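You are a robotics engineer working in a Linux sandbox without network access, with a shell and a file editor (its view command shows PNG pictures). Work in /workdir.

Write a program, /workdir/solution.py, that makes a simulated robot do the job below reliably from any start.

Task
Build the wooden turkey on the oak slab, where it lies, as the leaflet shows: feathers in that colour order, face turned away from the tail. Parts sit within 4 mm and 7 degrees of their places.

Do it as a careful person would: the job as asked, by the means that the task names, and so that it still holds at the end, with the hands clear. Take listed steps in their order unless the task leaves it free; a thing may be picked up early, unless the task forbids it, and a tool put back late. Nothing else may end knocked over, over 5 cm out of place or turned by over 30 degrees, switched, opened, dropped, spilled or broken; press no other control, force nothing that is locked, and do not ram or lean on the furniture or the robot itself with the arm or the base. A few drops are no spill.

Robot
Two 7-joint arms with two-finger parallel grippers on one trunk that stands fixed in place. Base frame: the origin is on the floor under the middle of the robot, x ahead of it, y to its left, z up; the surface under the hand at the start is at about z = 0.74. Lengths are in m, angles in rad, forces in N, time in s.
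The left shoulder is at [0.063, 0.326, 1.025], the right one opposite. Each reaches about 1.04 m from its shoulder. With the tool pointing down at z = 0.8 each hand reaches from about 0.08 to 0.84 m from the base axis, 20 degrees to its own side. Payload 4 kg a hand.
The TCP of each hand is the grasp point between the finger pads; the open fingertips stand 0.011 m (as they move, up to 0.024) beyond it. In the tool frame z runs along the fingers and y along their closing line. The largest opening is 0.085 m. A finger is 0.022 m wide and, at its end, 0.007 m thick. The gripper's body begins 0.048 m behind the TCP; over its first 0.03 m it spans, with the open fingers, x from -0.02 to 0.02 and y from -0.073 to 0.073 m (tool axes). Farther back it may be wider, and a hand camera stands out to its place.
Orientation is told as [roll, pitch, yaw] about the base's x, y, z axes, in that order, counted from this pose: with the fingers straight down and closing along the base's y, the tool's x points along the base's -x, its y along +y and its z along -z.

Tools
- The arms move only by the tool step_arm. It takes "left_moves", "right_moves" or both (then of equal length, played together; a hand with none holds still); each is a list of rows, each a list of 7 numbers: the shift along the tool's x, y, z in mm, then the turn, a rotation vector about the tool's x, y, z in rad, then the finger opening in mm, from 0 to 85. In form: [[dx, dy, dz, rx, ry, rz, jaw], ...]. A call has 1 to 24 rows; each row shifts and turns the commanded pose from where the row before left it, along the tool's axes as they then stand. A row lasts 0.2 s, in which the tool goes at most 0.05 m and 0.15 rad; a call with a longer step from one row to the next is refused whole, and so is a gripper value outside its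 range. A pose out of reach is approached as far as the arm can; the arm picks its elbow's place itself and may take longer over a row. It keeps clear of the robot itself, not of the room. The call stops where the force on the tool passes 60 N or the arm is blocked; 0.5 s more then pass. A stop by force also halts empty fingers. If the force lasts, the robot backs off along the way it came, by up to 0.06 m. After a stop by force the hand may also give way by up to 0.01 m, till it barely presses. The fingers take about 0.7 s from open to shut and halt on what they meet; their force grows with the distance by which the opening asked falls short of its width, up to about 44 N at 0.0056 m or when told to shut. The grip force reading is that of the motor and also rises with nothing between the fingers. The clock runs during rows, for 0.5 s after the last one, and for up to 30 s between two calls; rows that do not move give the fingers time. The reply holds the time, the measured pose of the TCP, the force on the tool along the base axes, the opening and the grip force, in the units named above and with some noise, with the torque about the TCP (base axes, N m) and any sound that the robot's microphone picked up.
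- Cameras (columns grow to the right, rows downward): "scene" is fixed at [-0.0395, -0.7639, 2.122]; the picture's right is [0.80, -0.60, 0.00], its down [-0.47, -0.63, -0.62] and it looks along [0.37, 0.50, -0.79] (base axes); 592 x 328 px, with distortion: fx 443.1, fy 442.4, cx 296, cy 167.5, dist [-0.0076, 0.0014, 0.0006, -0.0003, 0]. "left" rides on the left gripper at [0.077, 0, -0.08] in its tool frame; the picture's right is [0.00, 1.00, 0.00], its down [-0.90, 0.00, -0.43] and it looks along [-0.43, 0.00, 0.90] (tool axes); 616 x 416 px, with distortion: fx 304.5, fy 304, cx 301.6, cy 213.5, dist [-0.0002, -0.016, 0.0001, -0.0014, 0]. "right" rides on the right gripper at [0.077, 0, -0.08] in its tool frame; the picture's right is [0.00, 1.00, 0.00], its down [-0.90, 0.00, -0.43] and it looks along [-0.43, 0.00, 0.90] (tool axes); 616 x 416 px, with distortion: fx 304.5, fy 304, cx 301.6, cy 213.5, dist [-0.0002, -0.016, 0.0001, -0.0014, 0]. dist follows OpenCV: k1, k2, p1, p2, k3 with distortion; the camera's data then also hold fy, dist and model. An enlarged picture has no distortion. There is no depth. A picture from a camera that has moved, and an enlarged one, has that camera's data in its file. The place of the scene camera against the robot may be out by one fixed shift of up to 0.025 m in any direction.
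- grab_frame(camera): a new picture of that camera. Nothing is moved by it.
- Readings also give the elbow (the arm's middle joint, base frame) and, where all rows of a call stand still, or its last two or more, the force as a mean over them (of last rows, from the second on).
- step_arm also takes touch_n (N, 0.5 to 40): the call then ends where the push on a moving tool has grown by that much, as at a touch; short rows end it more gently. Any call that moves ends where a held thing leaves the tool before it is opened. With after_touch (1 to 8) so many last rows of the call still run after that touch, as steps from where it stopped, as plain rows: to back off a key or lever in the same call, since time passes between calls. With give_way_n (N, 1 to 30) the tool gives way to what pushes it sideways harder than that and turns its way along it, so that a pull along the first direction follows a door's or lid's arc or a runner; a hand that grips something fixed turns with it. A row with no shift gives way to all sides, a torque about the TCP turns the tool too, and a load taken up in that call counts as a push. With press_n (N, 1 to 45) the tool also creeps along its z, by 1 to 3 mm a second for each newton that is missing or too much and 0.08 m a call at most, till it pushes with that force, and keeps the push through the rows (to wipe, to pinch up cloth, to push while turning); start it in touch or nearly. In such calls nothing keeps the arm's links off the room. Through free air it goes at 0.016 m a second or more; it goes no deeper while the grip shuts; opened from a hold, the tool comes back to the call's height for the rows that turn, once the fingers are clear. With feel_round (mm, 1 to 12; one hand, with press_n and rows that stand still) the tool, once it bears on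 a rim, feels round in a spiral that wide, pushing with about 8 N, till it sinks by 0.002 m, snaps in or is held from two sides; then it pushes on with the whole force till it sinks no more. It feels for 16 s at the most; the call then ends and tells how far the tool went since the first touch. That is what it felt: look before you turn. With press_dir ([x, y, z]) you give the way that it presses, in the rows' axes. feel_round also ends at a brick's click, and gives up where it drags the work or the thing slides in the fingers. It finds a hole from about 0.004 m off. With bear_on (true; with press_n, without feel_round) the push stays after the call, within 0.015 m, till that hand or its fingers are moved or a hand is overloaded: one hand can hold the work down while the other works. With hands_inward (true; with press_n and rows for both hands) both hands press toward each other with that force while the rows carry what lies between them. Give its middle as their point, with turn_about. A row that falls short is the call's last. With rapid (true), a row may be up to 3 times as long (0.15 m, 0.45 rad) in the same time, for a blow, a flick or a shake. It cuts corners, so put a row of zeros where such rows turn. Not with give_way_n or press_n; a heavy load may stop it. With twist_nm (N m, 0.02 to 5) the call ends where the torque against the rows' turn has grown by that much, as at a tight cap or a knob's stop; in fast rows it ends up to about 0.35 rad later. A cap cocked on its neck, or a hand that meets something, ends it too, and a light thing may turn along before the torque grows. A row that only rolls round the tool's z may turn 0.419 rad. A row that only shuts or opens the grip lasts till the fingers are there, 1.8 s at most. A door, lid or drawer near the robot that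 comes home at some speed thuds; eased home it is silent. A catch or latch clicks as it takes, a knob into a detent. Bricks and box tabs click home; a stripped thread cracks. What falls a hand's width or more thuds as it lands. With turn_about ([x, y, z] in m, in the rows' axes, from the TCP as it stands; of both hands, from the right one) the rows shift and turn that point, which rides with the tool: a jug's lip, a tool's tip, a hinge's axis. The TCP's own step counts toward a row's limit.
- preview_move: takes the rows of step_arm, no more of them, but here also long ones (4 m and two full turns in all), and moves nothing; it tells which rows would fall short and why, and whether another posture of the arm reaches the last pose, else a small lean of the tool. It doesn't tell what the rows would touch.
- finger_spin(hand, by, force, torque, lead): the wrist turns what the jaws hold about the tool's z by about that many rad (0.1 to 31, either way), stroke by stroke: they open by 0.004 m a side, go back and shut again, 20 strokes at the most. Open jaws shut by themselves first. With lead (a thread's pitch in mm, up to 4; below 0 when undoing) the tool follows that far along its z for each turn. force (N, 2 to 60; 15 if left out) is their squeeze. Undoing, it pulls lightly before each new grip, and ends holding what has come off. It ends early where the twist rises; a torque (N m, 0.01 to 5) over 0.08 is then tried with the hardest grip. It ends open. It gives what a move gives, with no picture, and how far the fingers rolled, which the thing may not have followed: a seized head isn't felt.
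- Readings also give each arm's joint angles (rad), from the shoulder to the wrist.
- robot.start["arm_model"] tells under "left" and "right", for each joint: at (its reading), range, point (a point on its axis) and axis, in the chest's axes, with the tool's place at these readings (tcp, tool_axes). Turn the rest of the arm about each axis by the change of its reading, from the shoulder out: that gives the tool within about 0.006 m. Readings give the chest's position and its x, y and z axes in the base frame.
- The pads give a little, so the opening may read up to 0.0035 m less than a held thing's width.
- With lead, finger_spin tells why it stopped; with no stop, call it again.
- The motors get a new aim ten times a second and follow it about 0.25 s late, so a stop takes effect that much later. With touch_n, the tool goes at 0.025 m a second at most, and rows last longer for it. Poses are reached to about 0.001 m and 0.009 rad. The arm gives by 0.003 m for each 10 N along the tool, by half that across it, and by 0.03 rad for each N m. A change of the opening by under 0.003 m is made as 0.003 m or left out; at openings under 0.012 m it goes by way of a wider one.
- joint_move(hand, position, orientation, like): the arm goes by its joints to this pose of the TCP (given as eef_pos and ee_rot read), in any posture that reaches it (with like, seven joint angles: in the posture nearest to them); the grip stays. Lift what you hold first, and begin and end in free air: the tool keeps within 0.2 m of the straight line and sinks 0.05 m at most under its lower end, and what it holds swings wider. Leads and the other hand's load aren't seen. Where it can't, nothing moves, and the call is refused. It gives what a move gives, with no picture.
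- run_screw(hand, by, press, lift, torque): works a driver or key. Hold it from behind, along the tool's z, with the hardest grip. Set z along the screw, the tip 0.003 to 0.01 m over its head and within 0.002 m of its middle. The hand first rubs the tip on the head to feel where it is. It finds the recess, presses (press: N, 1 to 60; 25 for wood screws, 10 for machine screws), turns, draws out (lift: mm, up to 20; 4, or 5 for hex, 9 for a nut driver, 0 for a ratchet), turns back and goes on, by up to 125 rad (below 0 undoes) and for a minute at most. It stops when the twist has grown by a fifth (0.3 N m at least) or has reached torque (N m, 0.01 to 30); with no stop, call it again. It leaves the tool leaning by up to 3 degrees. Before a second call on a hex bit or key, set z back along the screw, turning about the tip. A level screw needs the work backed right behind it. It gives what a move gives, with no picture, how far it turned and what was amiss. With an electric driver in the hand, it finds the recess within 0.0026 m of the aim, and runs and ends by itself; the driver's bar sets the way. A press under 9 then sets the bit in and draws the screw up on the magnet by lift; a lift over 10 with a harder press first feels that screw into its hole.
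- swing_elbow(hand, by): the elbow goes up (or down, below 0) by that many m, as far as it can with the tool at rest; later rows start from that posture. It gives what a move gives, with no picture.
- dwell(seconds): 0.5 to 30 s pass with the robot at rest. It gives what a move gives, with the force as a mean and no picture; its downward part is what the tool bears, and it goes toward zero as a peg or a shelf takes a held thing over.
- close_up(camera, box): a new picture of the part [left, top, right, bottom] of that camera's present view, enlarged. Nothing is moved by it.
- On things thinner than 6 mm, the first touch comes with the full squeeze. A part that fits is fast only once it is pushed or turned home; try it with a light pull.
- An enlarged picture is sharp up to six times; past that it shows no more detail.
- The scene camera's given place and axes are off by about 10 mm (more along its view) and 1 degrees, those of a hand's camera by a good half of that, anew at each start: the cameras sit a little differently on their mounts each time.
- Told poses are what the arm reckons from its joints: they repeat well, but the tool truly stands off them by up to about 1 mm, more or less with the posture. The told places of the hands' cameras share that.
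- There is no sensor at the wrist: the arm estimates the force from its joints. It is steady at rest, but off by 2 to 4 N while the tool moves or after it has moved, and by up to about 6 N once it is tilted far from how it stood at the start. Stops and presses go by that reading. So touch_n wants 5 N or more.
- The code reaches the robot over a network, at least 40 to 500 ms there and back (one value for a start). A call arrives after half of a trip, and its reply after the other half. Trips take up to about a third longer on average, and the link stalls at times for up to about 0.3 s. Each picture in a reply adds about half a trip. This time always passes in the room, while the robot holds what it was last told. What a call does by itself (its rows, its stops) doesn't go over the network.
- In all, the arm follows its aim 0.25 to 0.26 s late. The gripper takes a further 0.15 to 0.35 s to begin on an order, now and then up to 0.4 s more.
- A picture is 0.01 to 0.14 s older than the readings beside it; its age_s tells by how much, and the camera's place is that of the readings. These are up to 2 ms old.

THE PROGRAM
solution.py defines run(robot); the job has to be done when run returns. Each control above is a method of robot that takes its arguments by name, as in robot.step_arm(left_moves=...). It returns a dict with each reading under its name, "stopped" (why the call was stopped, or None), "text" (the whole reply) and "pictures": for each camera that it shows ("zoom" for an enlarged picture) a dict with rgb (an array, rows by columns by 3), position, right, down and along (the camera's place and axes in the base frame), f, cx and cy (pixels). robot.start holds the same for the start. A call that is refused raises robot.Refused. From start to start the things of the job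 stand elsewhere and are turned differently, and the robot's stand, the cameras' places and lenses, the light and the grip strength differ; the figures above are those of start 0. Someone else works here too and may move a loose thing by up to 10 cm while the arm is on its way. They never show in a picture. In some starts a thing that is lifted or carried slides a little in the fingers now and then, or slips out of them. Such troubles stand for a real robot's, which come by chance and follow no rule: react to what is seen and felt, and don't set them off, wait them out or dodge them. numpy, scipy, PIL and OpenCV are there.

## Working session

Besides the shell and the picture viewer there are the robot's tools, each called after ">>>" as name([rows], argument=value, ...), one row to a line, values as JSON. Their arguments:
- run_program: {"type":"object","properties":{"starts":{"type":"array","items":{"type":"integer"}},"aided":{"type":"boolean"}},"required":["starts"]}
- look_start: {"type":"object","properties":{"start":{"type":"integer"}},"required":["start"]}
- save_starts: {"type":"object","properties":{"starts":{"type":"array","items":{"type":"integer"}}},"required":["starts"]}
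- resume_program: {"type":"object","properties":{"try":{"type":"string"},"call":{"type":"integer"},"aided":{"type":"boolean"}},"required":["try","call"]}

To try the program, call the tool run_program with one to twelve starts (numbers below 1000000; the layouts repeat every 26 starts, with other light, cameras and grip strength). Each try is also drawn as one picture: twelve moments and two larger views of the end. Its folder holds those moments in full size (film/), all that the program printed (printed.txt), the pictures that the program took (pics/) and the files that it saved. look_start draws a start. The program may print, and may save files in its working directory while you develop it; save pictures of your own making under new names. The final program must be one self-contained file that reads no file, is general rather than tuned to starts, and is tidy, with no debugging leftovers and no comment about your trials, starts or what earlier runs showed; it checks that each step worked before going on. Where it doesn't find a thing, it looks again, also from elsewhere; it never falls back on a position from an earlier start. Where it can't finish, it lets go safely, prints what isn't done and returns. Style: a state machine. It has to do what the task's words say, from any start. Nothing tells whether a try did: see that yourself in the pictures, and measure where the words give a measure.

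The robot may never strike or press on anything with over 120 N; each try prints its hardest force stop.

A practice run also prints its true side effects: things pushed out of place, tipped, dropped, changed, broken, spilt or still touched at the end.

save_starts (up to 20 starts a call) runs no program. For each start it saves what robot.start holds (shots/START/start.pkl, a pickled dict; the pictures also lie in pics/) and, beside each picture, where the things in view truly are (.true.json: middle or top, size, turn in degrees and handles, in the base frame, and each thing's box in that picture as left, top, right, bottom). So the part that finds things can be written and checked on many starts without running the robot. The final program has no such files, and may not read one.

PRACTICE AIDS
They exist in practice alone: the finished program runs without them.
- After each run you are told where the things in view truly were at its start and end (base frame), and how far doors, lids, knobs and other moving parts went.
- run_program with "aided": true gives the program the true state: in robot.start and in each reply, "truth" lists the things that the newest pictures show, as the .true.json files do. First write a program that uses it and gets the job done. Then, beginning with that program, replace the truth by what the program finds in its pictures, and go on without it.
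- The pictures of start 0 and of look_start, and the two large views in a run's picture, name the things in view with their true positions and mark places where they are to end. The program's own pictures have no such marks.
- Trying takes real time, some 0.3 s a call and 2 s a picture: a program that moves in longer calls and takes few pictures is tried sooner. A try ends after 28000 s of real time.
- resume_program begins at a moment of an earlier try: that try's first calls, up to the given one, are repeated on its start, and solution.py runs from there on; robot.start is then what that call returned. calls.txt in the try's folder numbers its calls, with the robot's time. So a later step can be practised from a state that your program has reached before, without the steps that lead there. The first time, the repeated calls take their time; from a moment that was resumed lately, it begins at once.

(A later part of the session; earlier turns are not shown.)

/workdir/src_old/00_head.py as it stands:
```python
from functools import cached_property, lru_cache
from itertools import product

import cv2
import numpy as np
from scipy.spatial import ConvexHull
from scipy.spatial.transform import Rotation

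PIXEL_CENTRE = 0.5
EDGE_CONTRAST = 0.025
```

```bash
cd /workdir && cat src/00_head.py src/20_kit.py src/50_world.py
```

```text
"""Builds the wooden turkey on its oak slab with two arms.

Every part has a model of convex solids whose edges are fitted to the pictures. A planner chooses
arm and grasp, and passes a part from hand to hand where one grasp cannot both lift and seat it.
At each joint the free hand's camera watches while the tenon is lined up with its hole.
"""
from collections import Counter
from dataclasses import dataclass
from enum import Enum, auto
from functools import cached_property, lru_cache
from itertools import chain, product

import cv2
import numpy as np
from scipy.linalg import block_diag
from scipy.optimize import linear_sum_assignment
from scipy.sparse.csgraph import dijkstra
from scipy.spatial import ConvexHull
from scipy.spatial.transform import Rotation

# ---------------------------------------------------------------- the gripper and the kit
# Sizes are in mm. A part's origin is the tip of its tenon (or the mouth of its hole), with z
# along its length and x across its thickness. The board's origin lies under the slab's middle.

WIDEST = 85


def fingertip(opening):
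    """How far the fingertips stand beyond the TCP."""
    return np.sqrt(57.15 ** 2 - (opening / 2 - 4.9) ** 2) - 32


class Hand:
    """The gripper's shape at one opening, and points on it with the room that each should keep."""

    def __init__(self, opening):
        half, tip = opening / 2, fingertip(opening)
        out, back = np.interp(opening, (5, 36, 85), (64, 68, 71)), np.interp(opening, (5, 36, 85), (65, 73, 90))
        pad = [(half, tip), (half + 6.5, tip), (half + 6.5, tip - 37.5), (half, tip - 37.5)]
        backing = [(half + 6, tip - 6), (half + 11, tip - 6), (half + 13, tip - 12), (half + 13, tip - 40),
                   (half + 6, tip - 40)]
        knuckle = [(half + 2, tip - 38), (half + 13, tip - 37), (half + 28, tip - 43), (half + 33, tip - 52),
                   (half + 2, tip - 52)]
        outer = [(half + 14, tip - 44), (half + 26, tip - 46), (out - 2, 8 - back), (out, -back - 6), (30, -104),
                 (20, -90)]
        inner = np.vstack([ring(6.5, count=8) + joint for joint in ((12.7, -76.5), (half + 7.8, tip - 44.5))])

        def pair(width, outline):
            return [prism(width, [(side * y, z) for y, z in outline]) for side in (-1, 1)]

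        front = pair(22, pad) + pair(16, backing)
        middle = pair(28, knuckle) + pair(29, outer) + pair(39, inner) + [plate(40, [(22, -48), (43, -80), (38, -100)])]
        rear = [turned([(38, -90), (38, -170), (46, -180), (46, -355)], count=12), box((-56, -30), 34, (-122, -83)),
                box((62, 101), 28, (-117, -80)), box((35, 82), 92, (-174, -128)), box((35, 82), 20, (-135, -105))]
        self.jaws, self.shape = Shape(front + middle), Shape(front + middle + rear)
        skins = [Shape(solids).skin for solids in (front, middle, rear)]
        self.front, self.rear = np.vstack(skins[:2]), skins[2]
        self.margins = np.repeat([0, 1.5 * MM], [len(skin) for skin in skins[:2]])


@lru_cache(maxsize=None)
def hand_at(opening):
    return Hand(opening)


def hand(opening):
    return hand_at(min(int(round(opening)), WIDEST))


@dataclass(eq=False)
class Grasp:
    tool: np.ndarray
    width: float
    cost: float


def grasps_round(closing, point, width, depths, cost=0.0, lean=0, angles=range(-165, 181, 15)):
    """Grasps from all round a closing line through point, the fingertips going depths beyond it."""
    above = pose(np.column_stack([np.cross(EZ, closing), closing, -EZ]))
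    last = shift(z=-16) @ spin(EX, lean) @ shift(z=16 - fingertip(width))
    return [Grasp(shift(*point) @ spin(closing, angle) @ above @ shift(z=depth) @ last,
                  width, cost + abs(angle) / 90 + 2 * i)
            for angle in angles for i, depth in enumerate(depths)]


def on_rim(turn):
    """A grasp just over the middle of the body's disc, which is wider than the hand opens; turn is round its axis."""
    about = shift(z=53) @ spin(EX, turn) @ shift(z=-53)
    return Grasp(about @ grasps_round(EY, (-7, 0, 61), 84, (0,), angles=[0])[0].tool, 84, 2 + abs(turn) / 45)


FLIP = spin(EZ, [0, 180])
ALL_ROUND = spin(EZ, np.arange(0, 360, 15))


@dataclass(eq=False)
class Kind:
    """What is known of one sort of part.

    travel is how deep it goes into its host, and turns are the turns that leave it the same.
    """
    shape: Shape
    travel: float
    turns: np.ndarray
    all_grasps: list

    @cached_property
    def grasps(self):
        """The grasps in which only the pads touch the part."""
        part = [Thing(self.shape, np.eye(4))]
        return [g for g in self.all_grasps
                if distance(apply(g.tool, hand(g.width + 4).front), part, 5 * MM).min() > 0.1 * MM]

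    def alike(self, where, to):
        """Of the poses that leave a part just as it is at where, the one that is turned most like to."""
        turn = (inv(where) @ to)[:3, :3]
        step = 360 / len(self.turns) if len(self.turns) < 3 else 0.01
        angle = np.arctan2(turn[1, 0] - turn[0, 1], turn[0, 0] + turn[1, 1]) / DEG
        return where @ spin(EZ, step * np.round(angle / step))

    def lying(self, ups):
        """The distinct turns of the part in which one of the given directions in it points up."""
        kept = np.zeros((0, 3))
        for up in ups:
            if not (kept @ (self.turns[:, :3, :3] @ up).T > np.cos(13 * DEG)).any():
                kept = np.vstack([kept, up])
        return (spin(EZ, np.arange(0, 360, 12))[:, None] @ inv(facing(kept))).reshape(-1, 4, 4)

    @cached_property
    def resting(self):
        return self.lying([EZ, *self.shape.rests])

    @cached_property
    def leaning(self):
        return self.lying(all_ways(110))


def slot(centre, radius, degrees, length):
    """The frame of the mouth of a slot in the rim of a disc."""
    return shift(z=centre) @ spin(EX, -degrees) @ shift(z=np.sqrt(radius ** 2 - length ** 2 / 4))


def vein(start, end):
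    return on_faces(6, [(-0.8, start), (-0.8, end), (0.8, end), (0.8, start)])


TAIL_MORTISE, BODY_MORTISE, SLAB_PEG = shift(40, 0, 32), shift(-22, 0, 32), shift(-28, -74, 46)
FEATHER_SLOTS = [slot(56.7, 60, 20 * i, 10.8) for i in range(-3, 4)]
WING_SLOTS = [slot(53, 43, side * 65, 10.8) for side in (-1, 1)]
HEAD_SLOT, HEAD_PEG = slot(53, 43, 0, 16.8), shift(z=85.6)

TAIL = Kind(
    Shape([plate(20, arc(60, 56.7, 90, 18) + [(45, 17)]), box(14, 60, (0, 17))],
          [mouth(s, 6.8, 10.8) for s in FEATHER_SLOTS]),
    17, FLIP,
    [g for lean in (0, -2, 2, -4, 4) for g in grasps_round(EX, (0, 0, 56.7), 20, (-28,), 2 * abs(lean), lean)]
    + grasps_round(EY, (0, 0, 3), 60, (8,), 4))
FEATHER = Kind(
    Shape([plate(6, [(5, 36), (10.3, 50), (13.9, 60), (16.1, 68), (17.5, 75), (18, 82), (17.5, 89), (15.4, 96),
                     (12.1, 102), (8.3, 107), (0, 112)]), box(6, 10, (0, 36))], vein(29, 100)),
    19, FLIP,
    grasps_round(EX, (0, 0, 82), 6, (16, 4)) + grasps_round(EX, (0, 0, 48), 6, (10,), 1.5)
    + grasps_round(EX, (0, 0, 95), 6, (8,), 4) + grasps_round(EY, (0, 0, 82), 36, (12, 1.5), 3)
    + grasps_round(EY, (0, 0, 16), 10, (1.5,), 4))
WING = Kind(
    Shape([plate(6, [(5, 22), (10.5, 27), (14.2, 32), (16.7, 38), (17.8, 44), (17.8, 50), (16.8, 56), (14.9, 62),
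                     (12.3, 68), (8.8, 74), (4.2, 79), (0, 82)]), box(6, 10, (0, 22))], vein(29, 69)),
    18.5, FLIP,
    grasps_round(EX, (0, 0, 52), 6, (14, 3)) + grasps_round(EX, (0, 0, 66), 6, (6,), 5)
    + grasps_round(EX, (0, 0, 24), 6, (9,), 1.5) + grasps_round(EY, (0, 0, 47), 36, (12, 1.5), 3)
    + grasps_round(EY, (0, 0, 9), 10, (1.5,), 4))
BODY = Kind(
    Shape([plate(36, arc(43, 53, 146.85, 24)), box(20, 26, (0, 17))],
          [mouth(HEAD_SLOT, 6.8, 16.8)] + [mouth(s, 6.8, 10.8) for s in WING_SLOTS]
          + on_faces(36, ring(23.7) + (0, 46.2))),
    17, FLIP,
    grasps_round(EX, (0, 0, 53), 36, (-4, -18)) + grasps_round(EY, (0, 0, 4), 26, (9,), 3)
    + [on_rim(turn) for turn in range(-45, 46, 15)])
HEAD = Kind(
    Shape([plate(16, arc(20.6, 55.4, 150, 15)[3:]), plate(16, [(9, 20), (10.4, 37.6), (10.4, 40)]), box(6, 16, (0, 20)),
           turned([(4, 73.3), (4, 84.6), (3, 85.6)], count=16),
           Solid([(-8, -6, 55.2), (-8, 6, 55.2), (-8, 0, 46.5), (-21.5, 0, 49)]),
           turned([(1.5, 28), (4.1, 33), (1.3, 49)], (-10.9, -5.4), 10)],
          [([(-8, y + side * 8, z + 61.4) for y, z in ring(5, count=12)], -EX) for side in (-1, 1)]),
    18.5, FLIP[:1],
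    [Grasp(turn @ g.tool, g.width, g.cost) for turn in FLIP for g in
     grasps_round(EX, (0, 0, 65), 16, (8,)) + grasps_round(EY, (0, 0, 55.4), 41, (11, 5), 1.5)
     + grasps_round(EY, (0, 0, 22), 20, (8, 2), 3)
     + grasps_round(EX, (0, 0, 8), 6, (7,), 3)])
HAT = Kind(
    Shape([turned([(21, 0), (21, 3.8)], count=32), turned([(14.3, 3.8), (12.4, 27.5)], count=32)]),
    12, ALL_ROUND, grasps_round(EY, (0, 0, 18), 28, (10, 6)))
PUMPKIN = Kind(
    Shape([turned([(12.6, 0), (17.7, 5), (19.7, 15), (16.8, 25), (14.8, 28)]),
           turned([(3.4, 28), (3, 40)], count=12)]),
    13.4, ALL_ROUND, grasps_round(EY, (0, 0, 16), 40, (10, 5)))

# The blocks on the board: middle and size. Parts stand in them at the given places.
BLOCKS = [(-50, -310, 28, 50, 16), (-50, -190, 50, 70, 18), (55, -267.5, 28, 115, 16), (160, -260, 40, 120, 18),
          (-55, 230, 28, 160, 16), (65, 260, 28, 220, 16)]
TAIL_RACK = shift(160, -260, 1)
WING_RACK = [shift(55, -300), shift(55, -235)]
FEATHER_RACK = [shift(-55, y) for y in (170, 230, 290)] + [shift(65, y) for y in (170, 230, 290, 350)]
BOARD = Shape([box((-105, 195), 760, (-8, 0))]
              + [box((x - a / 2, x + a / 2), (y - b / 2, y + b / 2), (0, h)) for x, y, a, b, h in BLOCKS],
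              [mouth(shift(-50, -310, 16), 6.8, 16.8), mouth(shift(-50, -190, 18), 20.8, 26.8)], 4)
STOPPERS = Shape([turned([(12, 0), (12, 16)], at, 8) for at in product((-63, 63), (-84, 84))])
SLAB = Shape([Solid([(x, y, z) for x, y in ring(85, 115, 48) for z in (0, 32)]),
              turned([(4, 32), (4, 45), (3, 46)], SLAB_PEG[:2, 3] / MM, 16)],
             [mouth(TAIL_MORTISE, 14.8, 60.8), mouth(BODY_MORTISE, 20.8, 26.8)], 2)
BOARD_AND_SLAB = Shape(BOARD.solids + SLAB.solids, BOARD.marks + SLAB.marks, 4)
LEAFLET = Shape([box((0, 0.5), 427, 304)],
                [([(0, -203, z), (0, 203, z)], -EX) for z in (120, 31.5, -56.5, -144)]
                + [([(0, y, 120), (0, y, -56.5 if abs(y) == 101.5 else -144)], -EX)
                   for y in (-203, -101.5, 0, 101.5, 203)], 6)
PRINTED_FEATHERS = np.array([(0, -79.4, 70.4), (0, -72.3, 79.7), (0, -62.9, 86.3), (0, -51.9, 89.6), (0, -41.5, 88.5),
                             (0, -32.7, 84.7), (0, -24.4, 76.4)]) * MM
LEAFLET_PLACE = shift(310, -10, 124) @ spin(EY, 30)
LEAFLET_STAND = Shape([Solid([(x, y, z) for y in (-216, 216) for x, z in ((-3, -153), (-3, 155), (140, -70))])])
ROOM = Shape([box((-1000, 600), 3000, (-300, -8)), box((430, 800), 3000, (-8, 1200)),
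              box((230, 430), 3000, (500, 1200)), box((-1000, 430), (775, 1200), (-8, 1200))])
CLUTTER = Shape([box((-400, 430), sides, (-8, 95)) for sides in ((-1500, -460), (460, 1500))])
LOW_SPACE = Shape([box(2400, 3000, (-600, 120))])
TRUNK = Shape([box((-300, 80), 240, (700, 1900))])
TABLE_TOP, BOARD_THICKNESS = 0.74, 8 * MM

# Colours as (log red/green, log green/blue, log brightness), less those of the blue board.
COLOURS = {"red": (1.12, 0.34, -0.49), "orange": (0.79, 0.92, -0.3), "yellow": (0.43, 1.27, -0.05),
           "green": (-0.05, 0.82, -0.48), "tail": (0.56, 0.71, -0.12), "body": (0.54, 0.45, -0.22),
           "wing": (0.62, 0.58, -0.61), "head": (0.52, 0.66, 0.05), "hat": (0.23, 0.14, -1.13),
           "pumpkin": (0.8, 1.1, 0.06)}
FEATHER_COLOURS = ("red", "red", "orange", "orange", "yellow", "yellow", "green")
TABLE_COLOUR, PAPER_COLOUR = (0.36, 0.46, 0.32), (0.22, 0.27, 0.3)


# ---------------------------------------------------------------- the world and the planner

FAR = 20 * MM
STANDOFF = 55
APPROACH = 38
HAND_OVER_COST = 25
DETOURS = grid((0, -90), (0, 60, 140, 220), (0, 70))[1:]
MEETING_PLACES = [(0.41, 0.0, 0.92), (0.44, 0.0, 0.99)]
MEETING_TURNS = pose(Rotation.random(900, random_state=1).as_matrix())


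class Trouble(Exception):
    """A step could not be done as planned."""


class Part(Thing):
    """A part of the turkey. Its seat is its finished pose in the axes of its host."""

    def __init__(self, name, kind, colour, host, entry):
        super().__init__(kind.shape, np.eye(4))
        self.name, self.kind, self.colour, self.host = name, kind, colour, host
        self.seat = entry @ shift(z=-kind.travel)
        self.known = self.seated = False

    @property
    def goal(self):
        return self.host.pose @ self.seat

    def misfit(self):
        """How far the part's foot is from its finished place, and by what angle the part is turned from it."""
        foot = shift(z=self.kind.travel / 2)
        return gap(self.kind.alike(self.pose, self.goal) @ foot, self.goal @ foot)

    def judge(self, known):
        """Notes whether the part has been seen and, if so, whether it sits in its place."""
        off, tilt = self.misfit()
        self.known, self.seated = known, known and off < 3.5 * MM and tilt < 6.5 * DEG


def parts_in_order(slab, colours):
    """The parts in the order of the leaflet's steps."""
    tail, body = Part("tail", TAIL, "tail", slab, TAIL_MORTISE), Part("body", BODY, "body", slab, BODY_MORTISE)
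    head = Part("head", HEAD, "head", body, HEAD_SLOT)
    return [tail, *(Part(f"{c} feather", FEATHER, c, tail, s) for c, s in zip(colours, FEATHER_SLOTS)), body,
            Part("pumpkin", PUMPKIN, "pumpkin", slab, SLAB_PEG),
            *(Part("wing", WING, "wing", body, s) for s in WING_SLOTS), head, Part("hat", HAT, "hat", head, HEAD_PEG)]


@dataclass
class Way:
    """One use of a grasp: the tool's poses on a short straight path, and the postures there."""
    arm: Arm
    grasp: Grasp
    path: np.ndarray
    joints: np.ndarray
    opening: float
    cost: float

    def swept(self):
        """The arm as it stands at each pose of the path."""
        return [thing for joints, tool in zip(self.joints, self.path)
                for thing in self.arm.things(joints, tool, self.opening)]


@dataclass
class Meeting:
    """A hand-over: the giver's way in and out, and the taker's."""
    give: Way
    take: Way


def tightness(room):
    """The cost of having so little room."""
    return np.where(room < 1 * MM, np.inf, 12 * np.maximum(1 - room / (8 * MM), 0) ** 2)


def backed(tools, *distances):
    """For each tool pose, the poses at the given distances (mm) behind it."""
    return tools[..., None, :, :] @ np.array([shift(z=-d) for d in distances])


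def hand_room(tools, opening, things, bulky=()):
    """How near a hand comes to the things; the bulky ones count only for its rear."""
    model = hand(opening)
    front = distance(apply(tools, model.front), things, FAR + 2 * MM) - model.margins
    rear = distance(apply(tools, model.rear), [*things, *bulky], FAR + 6 * MM) - 6 * MM
< truncated lines 322-417 >
...t__(self, start):
        self.left, self.right = self.arms = Arm(start, "left"), Arm(start, "right")
        self.left.other, self.right.other = self.right, self.left
        self.board = self.slab = self.leaflet = None
        self.parts = []
        self.mishaps, self.shunned, self.dice = [], [], np.random.default_rng(0)

    def stand(self):
        return Thing(LEAFLET_STAND, self.leaflet.pose)

    def things(self, *without):
        if self.board is None:
            return [Thing(TRUNK, np.eye(4)), Thing(ROOM, pose(at=(0.6, -0.08, TABLE_TOP + 0.2)))]
        fixed = [Thing(TRUNK, np.eye(4)), Thing(ROOM, self.board.pose), Thing(STOPPERS, self.board.pose),
                 self.stand(), self.board, self.slab]
        return [t for t in fixed + [p for p in self.parts if p.known] if t not in without]

    def seen(self, *without):
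        """The things whose edges show in pictures."""
        return [t for t in [self.board, self.slab, Thing(STOPPERS, self.board.pose)]
                + [p for p in self.parts if p.known] if t not in without]

    def ground(self, points):
        """The points of the table, the board or the slab that lie under the given ones."""
        out = points.copy()
        out[:, 2] = self.board.pose[2, 3] - BOARD_THICKNESS
        for thing in (self.board, self.slab):
            top = thing.shape.solids[0]
            over = top.heights(apply(inv(thing.pose), points) * (1, 1, 0) + top.centre * EZ).max(1) < 0
            out[over, 2] = thing.pose[2, 3] + top.high[2]
        return out

    def settle(self, part):
        """Sets a loose part that seems to be nearly on the ground exactly on it."""
        corners = apply(part.pose, part.shape.corners)
        afloat = (corners - self.ground(corners))[:, 2].min()
        if abs(afloat) < 4 * MM:
            part.pose = pose(at=-afloat * EZ) @ part.pose

    def clutter(self):
        return [] if self.board is None else [Thing(CLUTTER, self.board.pose)]

    def rooms(self, arm, joints, things, tools, opening):
        """How near an arm's hand, its long links and its load each come to the things, at each of the postures."""
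        out = [hand_room(tools, opening, things), link_room(arm, joints, things)]
        if arm.load:
            out.append(distance(apply(tools @ arm.hold, arm.load.shape.skin), things, FAR).min(1))
        return np.array(out)

    def room(self, arm, joints, things, tools, opening=None):
        """How near an arm and its load come to the things or the clutter at each of the postures."""
        opening = opening or arm.opening
        return np.minimum(self.rooms(arm, joints, things, tools, opening).min(0),
                          hand_room(tools, opening, [], self.clutter()))

    def unsure(self):
        """The space in which parts that have not been found may be standing."""
        found = self.board is None or (self.parts and all(part.known for part in self.parts))
        return [] if found else [Thing(LOW_SPACE, self.board.pose)]

    def obstacles(self, arm):
        return self.things(arm.load) + arm.other.things()

    def route(self, arm, goal, tool):
        """Postures that lead to the goal posture by straight joint moves, or None."""
        (trunk, *things), ends = self.things(arm.load), np.array([arm.joints, goal])

        def rooms(joints):
            tools = arm.chain.forward(joints)[0]
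            apart = [self.rooms(arm, joints, group, tools, arm.opening)
                     for group in (things, arm.other.things(), [trunk], self.unsure()) if group]
            return tools[:, :3, 3], np.vstack([*apart, hand_room(tools, arm.opening, [], self.clutter())])

        end_places, end_rooms = rooms(ends)
        if (end_rooms[:, 1] < np.minimum(end_rooms[:, 0], 0))[:6 if arm.load else 4].any():
            return None

        def clear(joints):
            """Whether the postures keep their distance; near the ends they may be as close as these are."""
            places, room = rooms(joints)
            wanted = (end_rooms[:, None] + 0.25 * np.linalg.norm(places[:, None] - end_places, axis=2)).min(2)
            return (room >= np.minimum(wanted, 18 * MM) - 1.5 * MM).all(0)

        @lru_cache(maxsize=None)
        def free(a, b):
            joints = np.linspace(stops[a], stops[b], int(np.abs(stops[a] - stops[b]).max() / 0.035) + 2)
            return all(clear(joints[i::4]).all() for i in (1, 3, 2, 0) if i < len(joints))

        stops = ends
        if free(0, 1):
            return [goal]
        for more in detours(arm, ends, (arm.pose, tool), self.dice):
            stops = np.vstack([stops, more[clear(more)]]) if len(more) else stops
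            times = travel_time(stops[:, None], stops) + 0.3
            for _ in range(400):
                before = dijkstra(times, indices=0, return_predecessors=True)[1]
                if before[1] < 0:
                    break
                path = [1]
                while path[0]:
                    path.insert(0, before[path[0]])
                blocked = next((leg for leg in zip(path, path[1:]) if not free(*sorted(leg))), None)
                if blocked is None:
                    return list(stops[path[1:]])
                times[blocked] = times[blocked[::-1]] = 0
        return None

    def viewpoints(self, arm, groups, prefer, ranges=(0.25, 0.34), lowest=20, keep_clear=(), screens=()):
        """Tool poses and postures, best first, from which an arm's camera sees each group of points.

        prefer gives a further cost from the tool poses, the lines of sight and the shares seen; screens
        are things that will come into the view later.
        """
        target = np.mean([points.mean(0) for points in groups], 0)
        sights = np.array([(spin(EZ, heading) @ spin(EY, dip))[:3, 0] for dip in range(lowest, 86, 13)
                           for heading in np.arange(0, 360, 18 / np.cos(dip * DEG))])
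        eyes = np.vstack([target - reach * sights for reach in ranges])
        rolls = spin(EZ, np.arange(0, 360, 40)) @ spin(EX, -8) @ inv(arm.lens @ arm.mount.pose)
        tools = ((pose(at=eyes) @ facing(target - eyes))[:, None] @ rolls).reshape(-1, 4, 4)
        joints, cost = arm.chain.follow(tools[:, None], arm.joints)
        eye = np.repeat(np.arange(len(eyes)), len(rolls))
        seen = apply(inv(arm.camera), target)
        if abs(seen[0]) < 0.6 * seen[2] and -0.45 * seen[2] < seen[1] < 0.1 * seen[2] < 0.1 * (max(ranges) + 0.1):
            eyes, eye = np.vstack([eyes, arm.camera[:3, 3]]), np.r_[eye, len(eyes)]
            tools, joints, cost = np.r_[tools, [arm.pose]], np.r_[joints, [[arm.joints]]], np.r_[cost, -2.5]
        keep = np.isfinite(cost)
        if not keep.any():
            return
        tools, joints, cost = tools[keep], joints[keep, 0], cost[keep]
        used, eye = np.unique(eye[keep], return_inverse=True)
        things = self.obstacles(arm)
        share = np.min([1 - hidden(eyes[used, None], thin_out(points, 40), [*things, *screens]).mean(1)
                        for points in groups], 0)
        share = (share / max(share.max(), 0.25))[eye]
        crossed = (arm.other.pose[1, 3] - tools[:, 1, 3]) * arm.sign + 0.05
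        cost = cost + 40 * np.maximum(crossed, 0) + prefer(tools, unit(target - eyes[used])[eye], share)
        for place in self.shunned:
            cost += 6 * (np.linalg.norm(eyes[used] - place, axis=1) < 0.09)[eye]
        order = [i for i in np.argsort(cost) if share[i] > 0.2]
        for first in range(0, len(order), 12):
            batch = order[first:first + 12]
            for i, room in zip(batch, self.room(arm, joints[batch], [*things, *keep_clear, *self.unsure()],
                                                tools[batch])):
                if room >= 18 * MM:
                    yield tools[i], joints[i], cost[i]

    def wariness(self, part, grasp):
        """The cost of a grasp's being like those that have failed on this part."""
        return sum(8 for other, failed in self.mishaps
                   if other is part and (np.array(gap(failed.tool, grasp.tool)) < (10 * MM, 25 * DEG)).all())

    def ways(self, arm, part, where, grasps, outward, gaps, placing):
        """The ways, best first, in which an arm can take a part from a pose or put it there.

        A path runs from the standoff behind the grasp, by the grasp, to where the part is clear.
        """
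        things, ways = self.things(part), []
        options = [(grasp, where @ turn @ grasp.tool) for grasp in grasps for turn in part.kind.turns]
        options = [(grasp, tool) for grasp, tool in options if tool[2, 2] < 0.2]
        if not options:
            return ways
        paths = np.array([[tool @ shift(z=-STANDOFF), tool, outward @ tool] for _, tool in options])
        joints, cost = arm.chain.follow(paths[:, ::-1] if placing else paths, arm.joints)
        joints = joints[:, ::-1] if placing else joints
        cost = cost + [grasp.cost + self.wariness(part, grasp) for grasp, _ in options]
        cost += tightness(link_room(arm, joints.reshape(-1, 7), things).reshape(-1, 3).min(1))
        widths = np.array([grasp.width for grasp, _ in options])
        for width in set(widths[np.isfinite(cost)]):
            rows = np.nonzero(np.isfinite(cost) & (widths == width))[0]
            shut = hand_room(paths[rows, 1], width, things, self.clutter())
            rows, shut = rows[shut > 1 * MM], shut[shut > 1 * MM]
            if not len(rows):
                continue
            carried = np.stack([between(np.eye(4), outward, share) @ paths[rows, 1] for share in (0.3, 0.6, 1)], 1)
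            shut = np.minimum(shut, hand_room(carried, width, things, self.clutter()).min(1))
            sweep = backed(paths[rows, 1], 0, 18, 36, STANDOFF)
            rooms = [np.minimum(shut, hand_room(sweep, width + extra, things, self.clutter()).min(1)) for extra in gaps]
            extra_cost = np.array([tightness(room) + 1.5 * i for i, room in enumerate(rooms)])
            ways += [Way(arm, options[row][0], paths[row], joints[row], width + gaps[best], cost[row] + added)
                     for row, best, added in zip(rows, extra_cost.argmin(0), extra_cost.min(0)) if np.isfinite(added)]
        return sorted(ways, key=lambda way: way.cost)

    def picks(self, part):
        """The ways, best first, in which either arm can take a part from where it is."""
        grasps = part.kind.grasps + (pinches(part, self.things(part)) if part.pose[2, 2] < 0.96 else [])
        return sorted((way for arm in self.arms
                       for way in self.ways(arm, part, part.pose, grasps, lift_of(part), (24, 12, 7), False)),
                      key=lambda way: way.cost)

    def placings(self, arm, part, grasps):
        outward = pose(at=part.goal[:3, 2] * (part.kind.travel + APPROACH) * MM)
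        return self.ways(arm, part, part.goal, grasps, outward, (14,), True)

    def meeting(self, part, hold, taken, then):
        """The best place for a hand-over, or None; then is the posture that the taker has to go on to."""
        giver, taker, grasp, things = hold.arm, hold.arm.other, hold.grasp, self.things(part)
        middle, opening = pose(at=-(grasp.tool[:3, 3] + taken.tool[:3, 3]) / 2), taken.width + 20
        places = np.concatenate([pose(at=at) @ MEETING_TURNS @ middle for at in MEETING_PLACES])
        gives, takes = backed(places @ grasp.tool, 0, STANDOFF), backed(places @ taken.tool, STANDOFF, 0)
        give_joints, give_cost = giver.chain.follow(gives, hold.joints[-1])
        take_joints, take_cost = taker.chain.follow(takes, taker.joints)
        cost = give_cost + take_cost + (0 if then is None else travel_time(take_joints[:, 1], then))
        for i in np.argsort(cost)[:min(80, np.isfinite(cost).sum())]:
            links = giver.things(give_joints[i, 0], gives[i, 0], grasp.width)[1:]
            if min(hand_room(gives[i], grasp.width, things, self.clutter()).min(),
                   link_room(giver, give_joints[i], things).min(),
                   self.room(taker, take_joints[i], things + links, takes[i], opening).min()) > 15 * MM:
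                return Meeting(Way(giver, grasp, gives[i], give_joints[i], grasp.width + 14, give_cost[i]),
                               Way(taker, taken, takes[i], take_joints[i], opening, take_cost[i]))
        return None

    def hand_overs(self, part, holds, ends):
        """Hand-overs, best first: to a grasp that can seat the part, then to one that leads to such a grasp."""
        kind, options = part.kind, []
        for hold in holds:
            last = ends[hold.arm.other]
            options += [(hold.cost + cost + last[grasp][0].cost + self.wariness(part, taken), hold, taken,
                         last[grasp][0].joints[2]) for taken, grasp, cost in takers(hold.grasp, last, kind.turns)]
        yield from sorted(options, key=lambda option: option[0])[:60]
        options = [(hold.cost + cost + grasp.cost + self.wariness(part, taken) + 2 * HAND_OVER_COST, hold, taken, None)
                   for hold in holds for taken, grasp, cost in takers(hold.grasp, kind.grasps, kind.turns)]
        for cost, hold, taken, then in sorted(options, key=lambda option: option[0])[:400]:
            if any(tight < 6 and lets_go(taken, last) for last, _, tight in takers(taken, ends[hold.arm], kind.turns)):
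                yield cost, hold, taken, then

    def plan(self, part, holds):
        """The cheapest way on from one of the holds: (hold, placing) or (hold, meeting)."""
        ends, direct, unlike_holds = {arm: {} for arm in self.arms}, (np.inf, None, None), {}
        for arm in self.arms:
            own = [hold for hold in holds if hold.arm is arm]
            for way in self.placings(arm, part, list(dict.fromkeys([hold.grasp for hold in own] + part.kind.grasps))):
                way.cost -= travel_time(arm.joints, way.joints[2])
                for hold in (hold for hold in own if hold.grasp is way.grasp):
                    cost = hold.cost + way.cost + travel_time(hold.joints[-1], way.joints[2])
                    direct = (cost, hold, way) if cost < direct[0] else direct
                if way.grasp in part.kind.grasps:
                    ends[arm].setdefault(way.grasp, []).append(way)
        for hold in holds:
            place = np.round(np.r_[hold.grasp.tool[:3, 3] / (15 * MM), hold.grasp.tool[:3, 2] * 1.5])
            unlike_holds.setdefault((hold.arm, *place), hold)
        if holds and direct[0] > holds[0].cost + HAND_OVER_COST:
            for cost, hold, taken, then in self.hand_overs(part, list(unlike_holds.values())[:16], ends):
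                if cost + HAND_OVER_COST > direct[0]:
                    break
                meeting = lets_go(hold.grasp, taken) and self.meeting(part, hold, taken, then)
                if meeting:
                    return hold, meeting
        if not direct[1]:
            raise Trouble(f"no way to bring the {part.name} to its place")
        return direct[1:]
```

```bash
cd /workdir && sed -n 85,188p src/50_world.py; cat src/60_rig.py
```

```text
    front = distance(apply(tools, model.front), things, FAR + 2 * MM) - model.margins
    rear = distance(apply(tools, model.rear), [*things, *bulky], FAR + 6 * MM) - 6 * MM
    return np.minimum(np.minimum(front.min(-1), rear.min(-1)), FAR)


def link_room(arm, joints, things):
    """How near an arm's two long links come to the things at each of the postures."""
    points, share = arm.chain.forward(joints)[1], np.linspace(0, 1, 7)[:, None]
    links = np.hstack([points[:, [i]] * (1 - share) + points[:, [i + 2]] * share for i in (1, 3)])
    return distance(links, things, 0.2).min(1) - LINK_RADIUS - 15 * MM


def takers(held, grasps, turns):
    """The grasps, each in all its turns, that a second hand can come to while one holds the part.

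    Gives for each the turned grasp, the grasp itself and the cost of its tightness.
    """
    out, giver = [], [Thing(hand(held.width).shape, held.tool)]
    for width in {grasp.width for grasp in grasps}:
        options = [(turn @ grasp.tool, grasp) for grasp in grasps if grasp.width == width
                   for turn in thin_out(turns, 8) if held.tool[:3, 2] @ (turn @ grasp.tool)[:3, 2] < 0.3]
        if options:
            rooms = hand_room(backed(np.array([tool for tool, _ in options]), 0, 20), width + 20, giver).min(1)
            out += [(Grasp(tool, width, grasp.cost), grasp, tightness(room - 3 * MM) + 2 * held.tool[:3, 2] @ tool[:3, 2])
                    for (tool, grasp), room in zip(options, rooms) if room > 4 * MM]
    return out


def lets_go(held, taken):
    """Whether the giving hand can open and back off from the taking one."""
    return hand_room(backed(held.tool, 0, 20), held.width + 14, [Thing(hand(taken.width).shape, taken.tool)]).min() > 4 * MM


def pinches(part, things):
    """Grasps from above, across a lying part's length, in which the pads meet it at opposite places."""
    points, found = apply(part.pose, part.shape.fine_skin) - part.centre, {}
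    for yaw, tilt, lean in product(range(0, 180, 15), (-40, -22, -10, 0, 10, 22, 40), (-28, -14, 0, 14, 28)):
        turn = pose(at=part.centre) @ spin(EZ, yaw) @ pose(TOOL_DOWN) @ spin(EY, tilt) @ spin(EX, lean)
        if abs(turn[:3, 1] @ part.pose[:3, 2]) > 0.42:
            continue
        local = np.float32(points @ turn[:3, :3] / MM)
        x, y, z = local.T
        places = grid(np.arange(x.min(), x.max(), 5), np.arange(z.min() + 4, min(z.max(), z.min() + 36), 2))
        aside, beyond = np.abs(x - np.float32(places[:, :1])), z - np.float32(places[:, 1:])
        sure, maybe = (aside < 9) & (beyond < -2), (aside < 13) & (beyond < 2)
        ends, touches, wedge, slight = [], [], 0, 0
        for side in (-1, 1):
            heights = np.where(sure, side * y, -99)
            top = heights.max(1)
            wedge = wedge + np.where(maybe, side * y, -99).max(1) - top
            touching = np.float32(heights > top[:, None] - 0.7)
            touches.append(touching @ local[:, ::2] / touching.sum(1, keepdims=True))
            ends.append(side * top)
            slight = slight + 8 / touching.sum(1)
        width, middle = ends[1] - ends[0], (ends[0] + ends[1]) / 2
        skew = np.arctan2(np.linalg.norm(touches[0] - touches[1], axis=1), width) / DEG
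        depth = places[:, 1] - np.maximum(touches[0], touches[1])[:, 1]
        cost = 3 + (skew / 7) ** 2 + wedge + slight + 0.4 * np.maximum(8 - depth, 0) + np.abs(places[:, 0]) / 25
        good = np.nonzero((width > 5) & (width < WIDEST - 10) & (skew < 22) & (wedge < 2.2))[0]
        if not len(good):
            continue
        tips = np.c_[places[good, 0], middle[good], places[good, 1]][:, None] + grid((-11, 0, 11), [0], [0])
        tips = np.hstack([tips + np.outer(side * (width[good] / 2 + out), EY)[:, None]
                          for side in (-1, 1) for out in (0, 6, 13)])
        for i, total in zip(good, cost[good] + tightness(distance(apply(turn, tips * MM), things, FAR).min(1))):
            tool = inv(part.pose) @ turn @ shift(places[i, 0], middle[i], places[i, 1] - fingertip(width[i]))
            key = (yaw // 30, tilt, round(places[i, 0] / 10))
            if total < found.get(key, (np.inf,))[0]:
                found[key] = (total, tool, round(width[i]), cost[i])
    best = sorted(found.values(), key=lambda item: item[0])[:80]
    return [Grasp(tool @ roll, width, cost) for _, tool, width, cost in best for roll in FLIP]


def detours(arm, ends, tools, dice):
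    """Sets of postures by which a route may go round things: over and behind its ends, then anywhere near."""
    vias = []
    for end, tool in zip(ends, tools):
        moved = np.array([shift(x, 0, z) @ tool @ shift(z=-back) for x, z, back in DETOURS])
        joints, cost = arm.chain.follow(moved[:, None], end)
        vias.append(joints[np.isfinite(cost), 0])
    yield np.vstack(vias)
    for scatter in (0.2, 0.45, 0.3, 0.6):
        shares = np.clip(dice.uniform(-0.3, 1.3, (30, 1)), 0, 1)
        joints = ends[0] + shares * (ends[1] - ends[0]) + dice.normal(0, scatter, (30, 7)) * (1, 1, 0, 1, 1, 1, 1)
        yield np.clip(joints, arm.chain.limits[:, 0] + JOINT_SPARE, arm.chain.limits[:, 1] - JOINT_SPARE)


def lift_of(part):
    """The shift that takes a part clear: along its length if it stands or is in its place, else straight up."""
    axis = part.pose[:3, 2]
    stands = axis[2] > 0.96 or part.misfit()[0] < 25 * MM
    return pose(at=(axis if stands else EZ) * (part.kind.travel + 25) * MM)


class World:
    """Where everything is thought to be, and how the arms can move among it."""

    def __init__(self, start):
        self.left, self.right = self.arms = Arm(start, "left"), Arm(start, "right")
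        self.left.other, self.right.other = self.right, self.left
        self.board = self.slab = self.leaflet = None
        self.parts = []
        self.mishaps, self.shunned, self.dice = [], [], np.random.default_rng(0)

# ---------------------------------------------------------------- driving the robot

PARKING_PLACES = [(0.4, 0.42, 1.03), (0.4, 0.55, 1.03), (0.25, 0.62, 1.1)]


def floats(values):
    return [float(v) for v in values]


class Rig:
    """Moves the arms and takes pictures, and keeps the world's record of the arms up to date."""

    def __init__(self, robot, world):
        self.robot, self.world = robot, world
        self.told = {}

    def note(self, reply, mover, stopped):
        self.told.pop(mover, None)
        for arm in self.world.arms:
            arm.read(reply)
        if stopped:
            mover.aim = mover.pose
        for arm in self.world.arms:
            if arm.load:
                part = arm.load
                part.pose = arm.pose @ arm.hold
                if arm.opening < min(0.5 * arm.grasp.width, 4) or (arm is mover and "left the tool" in str(stopped)):
                    arm.load, part.known = None, False
                    raise Trouble(f"the {part.name} slipped out of the {arm.side} hand")

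    def rows(self, arm, poses, **options):
        """Plays one row for each pose. Returns why the arm stopped short, or None."""
        for first in range(0, len(poses), 24):
            rows = []
            for target in poses[first:first + 24]:
                step = log6(inv(arm.aim) @ target)
                rows.append(floats([*step[:3] / MM, *step[3:], arm.jaw]))
                arm.aim = target
            reply = self.robot.step_arm(**{f"{arm.side}_moves": rows}, **options)
            stopped = reply["stopped"] or ("out of reach" if "short by" in reply["text"] else None)
            self.note(reply, arm, stopped)
            if stopped:
                return stopped
        return None

    def glide(self, arm, poses, speed=1.0, **options):
        """Moves the tool through the poses, at a share of the greatest speed."""
        path = [arm.aim, *poses]
        marks = np.cumsum([0] + [max(np.divide(gap(a, b), (0.045, 0.135))) / speed + 1e-9
                                 for a, b in zip(path, path[1:])])
        strides = np.ones(int(marks[-1]) + 2)
        strides[[0, -1]] = 0.5
        places = np.interp(np.cumsum(strides) / strides.sum() * marks[-1], marks, np.arange(len(path)))
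        legs = np.minimum(places.astype(int), len(path) - 2)
        return self.rows(arm, [between(path[i], path[i + 1], place - i) for i, place in zip(legs, places)], **options)

    def move(self, arm, poses, speed=1.0):
        """A glide that has to go through."""
        stopped = self.glide(arm, poses, speed)
        if stopped:
            raise Trouble(f"the {arm.side} arm stopped: {stopped}")
        if gap(arm.aim, arm.pose)[0] > 2.2 * MM:
            arm.aim = arm.pose

    def steer(self, arm, tool, speed=1.0):
        """Moves to a pose, aiming past it by as much as the joints now lag."""
        lag = log6(inv(arm.pose) @ arm.aim)
        lag /= max(1, np.linalg.norm(lag[:3]) / (3 * MM), np.linalg.norm(lag[3:]) / (1.5 * DEG))
        stopped = self.glide(arm, [tool @ exp6(lag)], speed)
        if stopped:
            raise Trouble(f"the {arm.side} arm stopped: {stopped}")

    def grip(self, arm, opening):
        opening = float(np.clip(opening, 0, WIDEST))
        if opening != arm.jaw:
            arm.jaw = opening
            self.rows(arm, [arm.aim])

    def swing(self, arm, joints, tool, splits=2):
        """Goes to a posture by the joints, in halves if the robot will not do it at once."""
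        try:
            reply = self.robot.joint_move(hand=arm.side, position=floats(tool[:3, 3]), like=floats(joints),
                                          orientation=floats(Rotation.from_matrix(tool[:3, :3] @ TOOL_DOWN)
                                                             .as_euler("xyz")))
        except self.robot.Refused as refusal:
            if not splits:
                raise Trouble(f"the {arm.side} arm refused a move: {refusal}") from refusal
            middle = (arm.joints + joints) / 2
            self.swing(arm, middle, arm.chain.forward(middle[None])[0][0], splits - 1)
            return self.swing(arm, joints, tool, splits - 1)
        arm.aim = tool
        self.note(reply, arm, reply["stopped"])
        if reply["stopped"]:
            raise Trouble(f"the {arm.side} arm stopped: {reply['stopped']}")

    def go_along(self, arm, stops, tool):
        """Follows a route with rows where these keep the planned postures, else by the joints."""
        joints = np.vstack([np.linspace(a, b, int(np.abs(b - a).max() / 0.1) + 2)[1:]
                            for a, b in zip([arm.joints, *stops], stops)])
        bends = np.r_[arm.joints[5], joints[:, 5]]
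        if abs(arm.joints[2]) < 0.7 and arm.joints[1] > -0.3 and (bends.min() > 0.3 or bends.max() < -0.3):
            tools = arm.chain.forward(np.vstack([arm.joints, joints]))[0]
            slips = [(true - reckoned)[:3, 3] for true, reckoned in ((arm.aim, tools[0]), (tool, tools[-1]))]
            tools[:, :3, 3] += np.linspace(*slips, len(tools))
            stopped = self.glide(arm, [*tools[1:-1], tool])
            if stopped and stopped != "out of reach":
                raise Trouble(f"the {arm.side} arm stopped: {stopped}")
            return
        for stop in stops[:-1]:
            self.swing(arm, stop, arm.chain.forward(stop[None])[0][0])
        self.swing(arm, stops[-1], tool)

    def travel(self, arm, joints, tool):
        """Goes to a pose in the given posture, round whatever is in the way."""
        if gap(arm.pose, tool)[0] < 0.5 * MM and np.abs(arm.joints - joints).max() < 0.01:
            return
        stops = self.world.route(arm, joints, tool)
        if stops is None:
            self.park(arm.other, arm.things(joints, tool, arm.opening))
            stops = self.world.route(arm, joints, tool)
        if stops is None:
            raise Trouble(f"no free way for the {arm.side} arm")
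        self.go_along(arm, stops, tool)
        spare = np.minimum(arm.joints - arm.chain.limits[:, 0], arm.chain.limits[:, 1] - arm.joints)
        if gap(arm.pose, tool)[0] > 5 * MM or np.abs(arm.joints - joints).max() > 0.6 or spare.min() < 0.08:
            stops = self.world.route(arm, joints, tool) or [joints]
            for stop in stops[:-1]:
                self.swing(arm, stop, arm.chain.forward(stop[None])[0][0])
            self.swing(arm, joints, tool)

    def park(self, arm, keep_clear=(), insist=True):
        """Takes an arm out of the way, to its own side, and away from the given things."""
        tools = np.array([pose(TOOL_DOWN, (x, arm.sign * y, z)) @ spin(EZ, roll)
                          for x, y, z in PARKING_PLACES for roll in range(0, 360, 30)])
        joints, cost = arm.chain.follow(tools[:, None], arm.joints)
        cost += 50 * (self.world.room(arm, joints[:, 0], keep_clear, tools) < 18 * MM)
        for i in np.argsort(cost)[:4]:
            stops = self.world.route(arm, joints[i, 0], tools[i])
            if stops is not None:
                return self.go_along(arm, stops, tools[i])
        if not insist:
            raise Trouble("the arms cannot get out of each other's way")
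        self.park(arm.other, insist=False)
        return self.park(arm, keep_clear, False)

    def keep_side(self, arm, point, distance):
        """Parks an arm unless its hand is that far to its own side of a point."""
        if (arm.pose[1, 3] - point[1]) * arm.sign < distance and arm.pose[1, 3] * arm.sign < 0.4:
            self.park(arm)

    def make_room(self, way):
        """Parks the other arm if it stands in the way."""
        arm = way.arm
        self.keep_side(arm.other, way.path[1, :3, 3], -0.02)
        if self.world.room(arm, way.joints, arm.other.things(), way.path, way.opening).min() < 15 * MM:
            self.park(arm.other, way.swept())

    def view(self, arm, picture):
        told = self.told.setdefault(arm, Frame(camera_pose(picture), doubt(1, 0.1)))
        return View(picture, told, arm.mount, [Thing(hand(arm.opening).jaws, arm.pose), *arm.other.things()], arm.blue)

    def snap(self, arm):
        return self.view(arm, self.robot.grab_frame(camera=arm.side)["pictures"][arm.side])

    def zoom(self, arm, target, radius):
        """An enlarged picture of the ball round a point."""
        lens, size = arm.picture, np.array(arm.picture["rgb"].shape[1::-1])
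        seen = apply(inv(arm.camera), target)
        half = size / size[1] * np.clip(radius * lens["f"] / np.linalg.norm(seen), size[1] / 12, size[1] / 2)
        middle = np.clip(seen[:2] / max(seen[2], 0.01) * lens["f"] + (lens["cx"], lens["cy"]), half, size - half)
        window = [int(v) for v in np.r_[middle - half, middle + half]]
        return self.view(arm, self.robot.close_up(camera=arm.side, box=window)["pictures"]["zoom"])

    def take_viewpoint(self, arm, groups, prefer, **options):
        """Brings an arm's camera to the best viewpoint that it can get to; False if there is none."""
        for _, (tool, joints, _) in zip(range(5), self.world.viewpoints(arm, groups, prefer, **options)):
            if self.world.route(arm, joints, tool) is not None:
                self.travel(arm, joints, tool)
                return True
        return False
```

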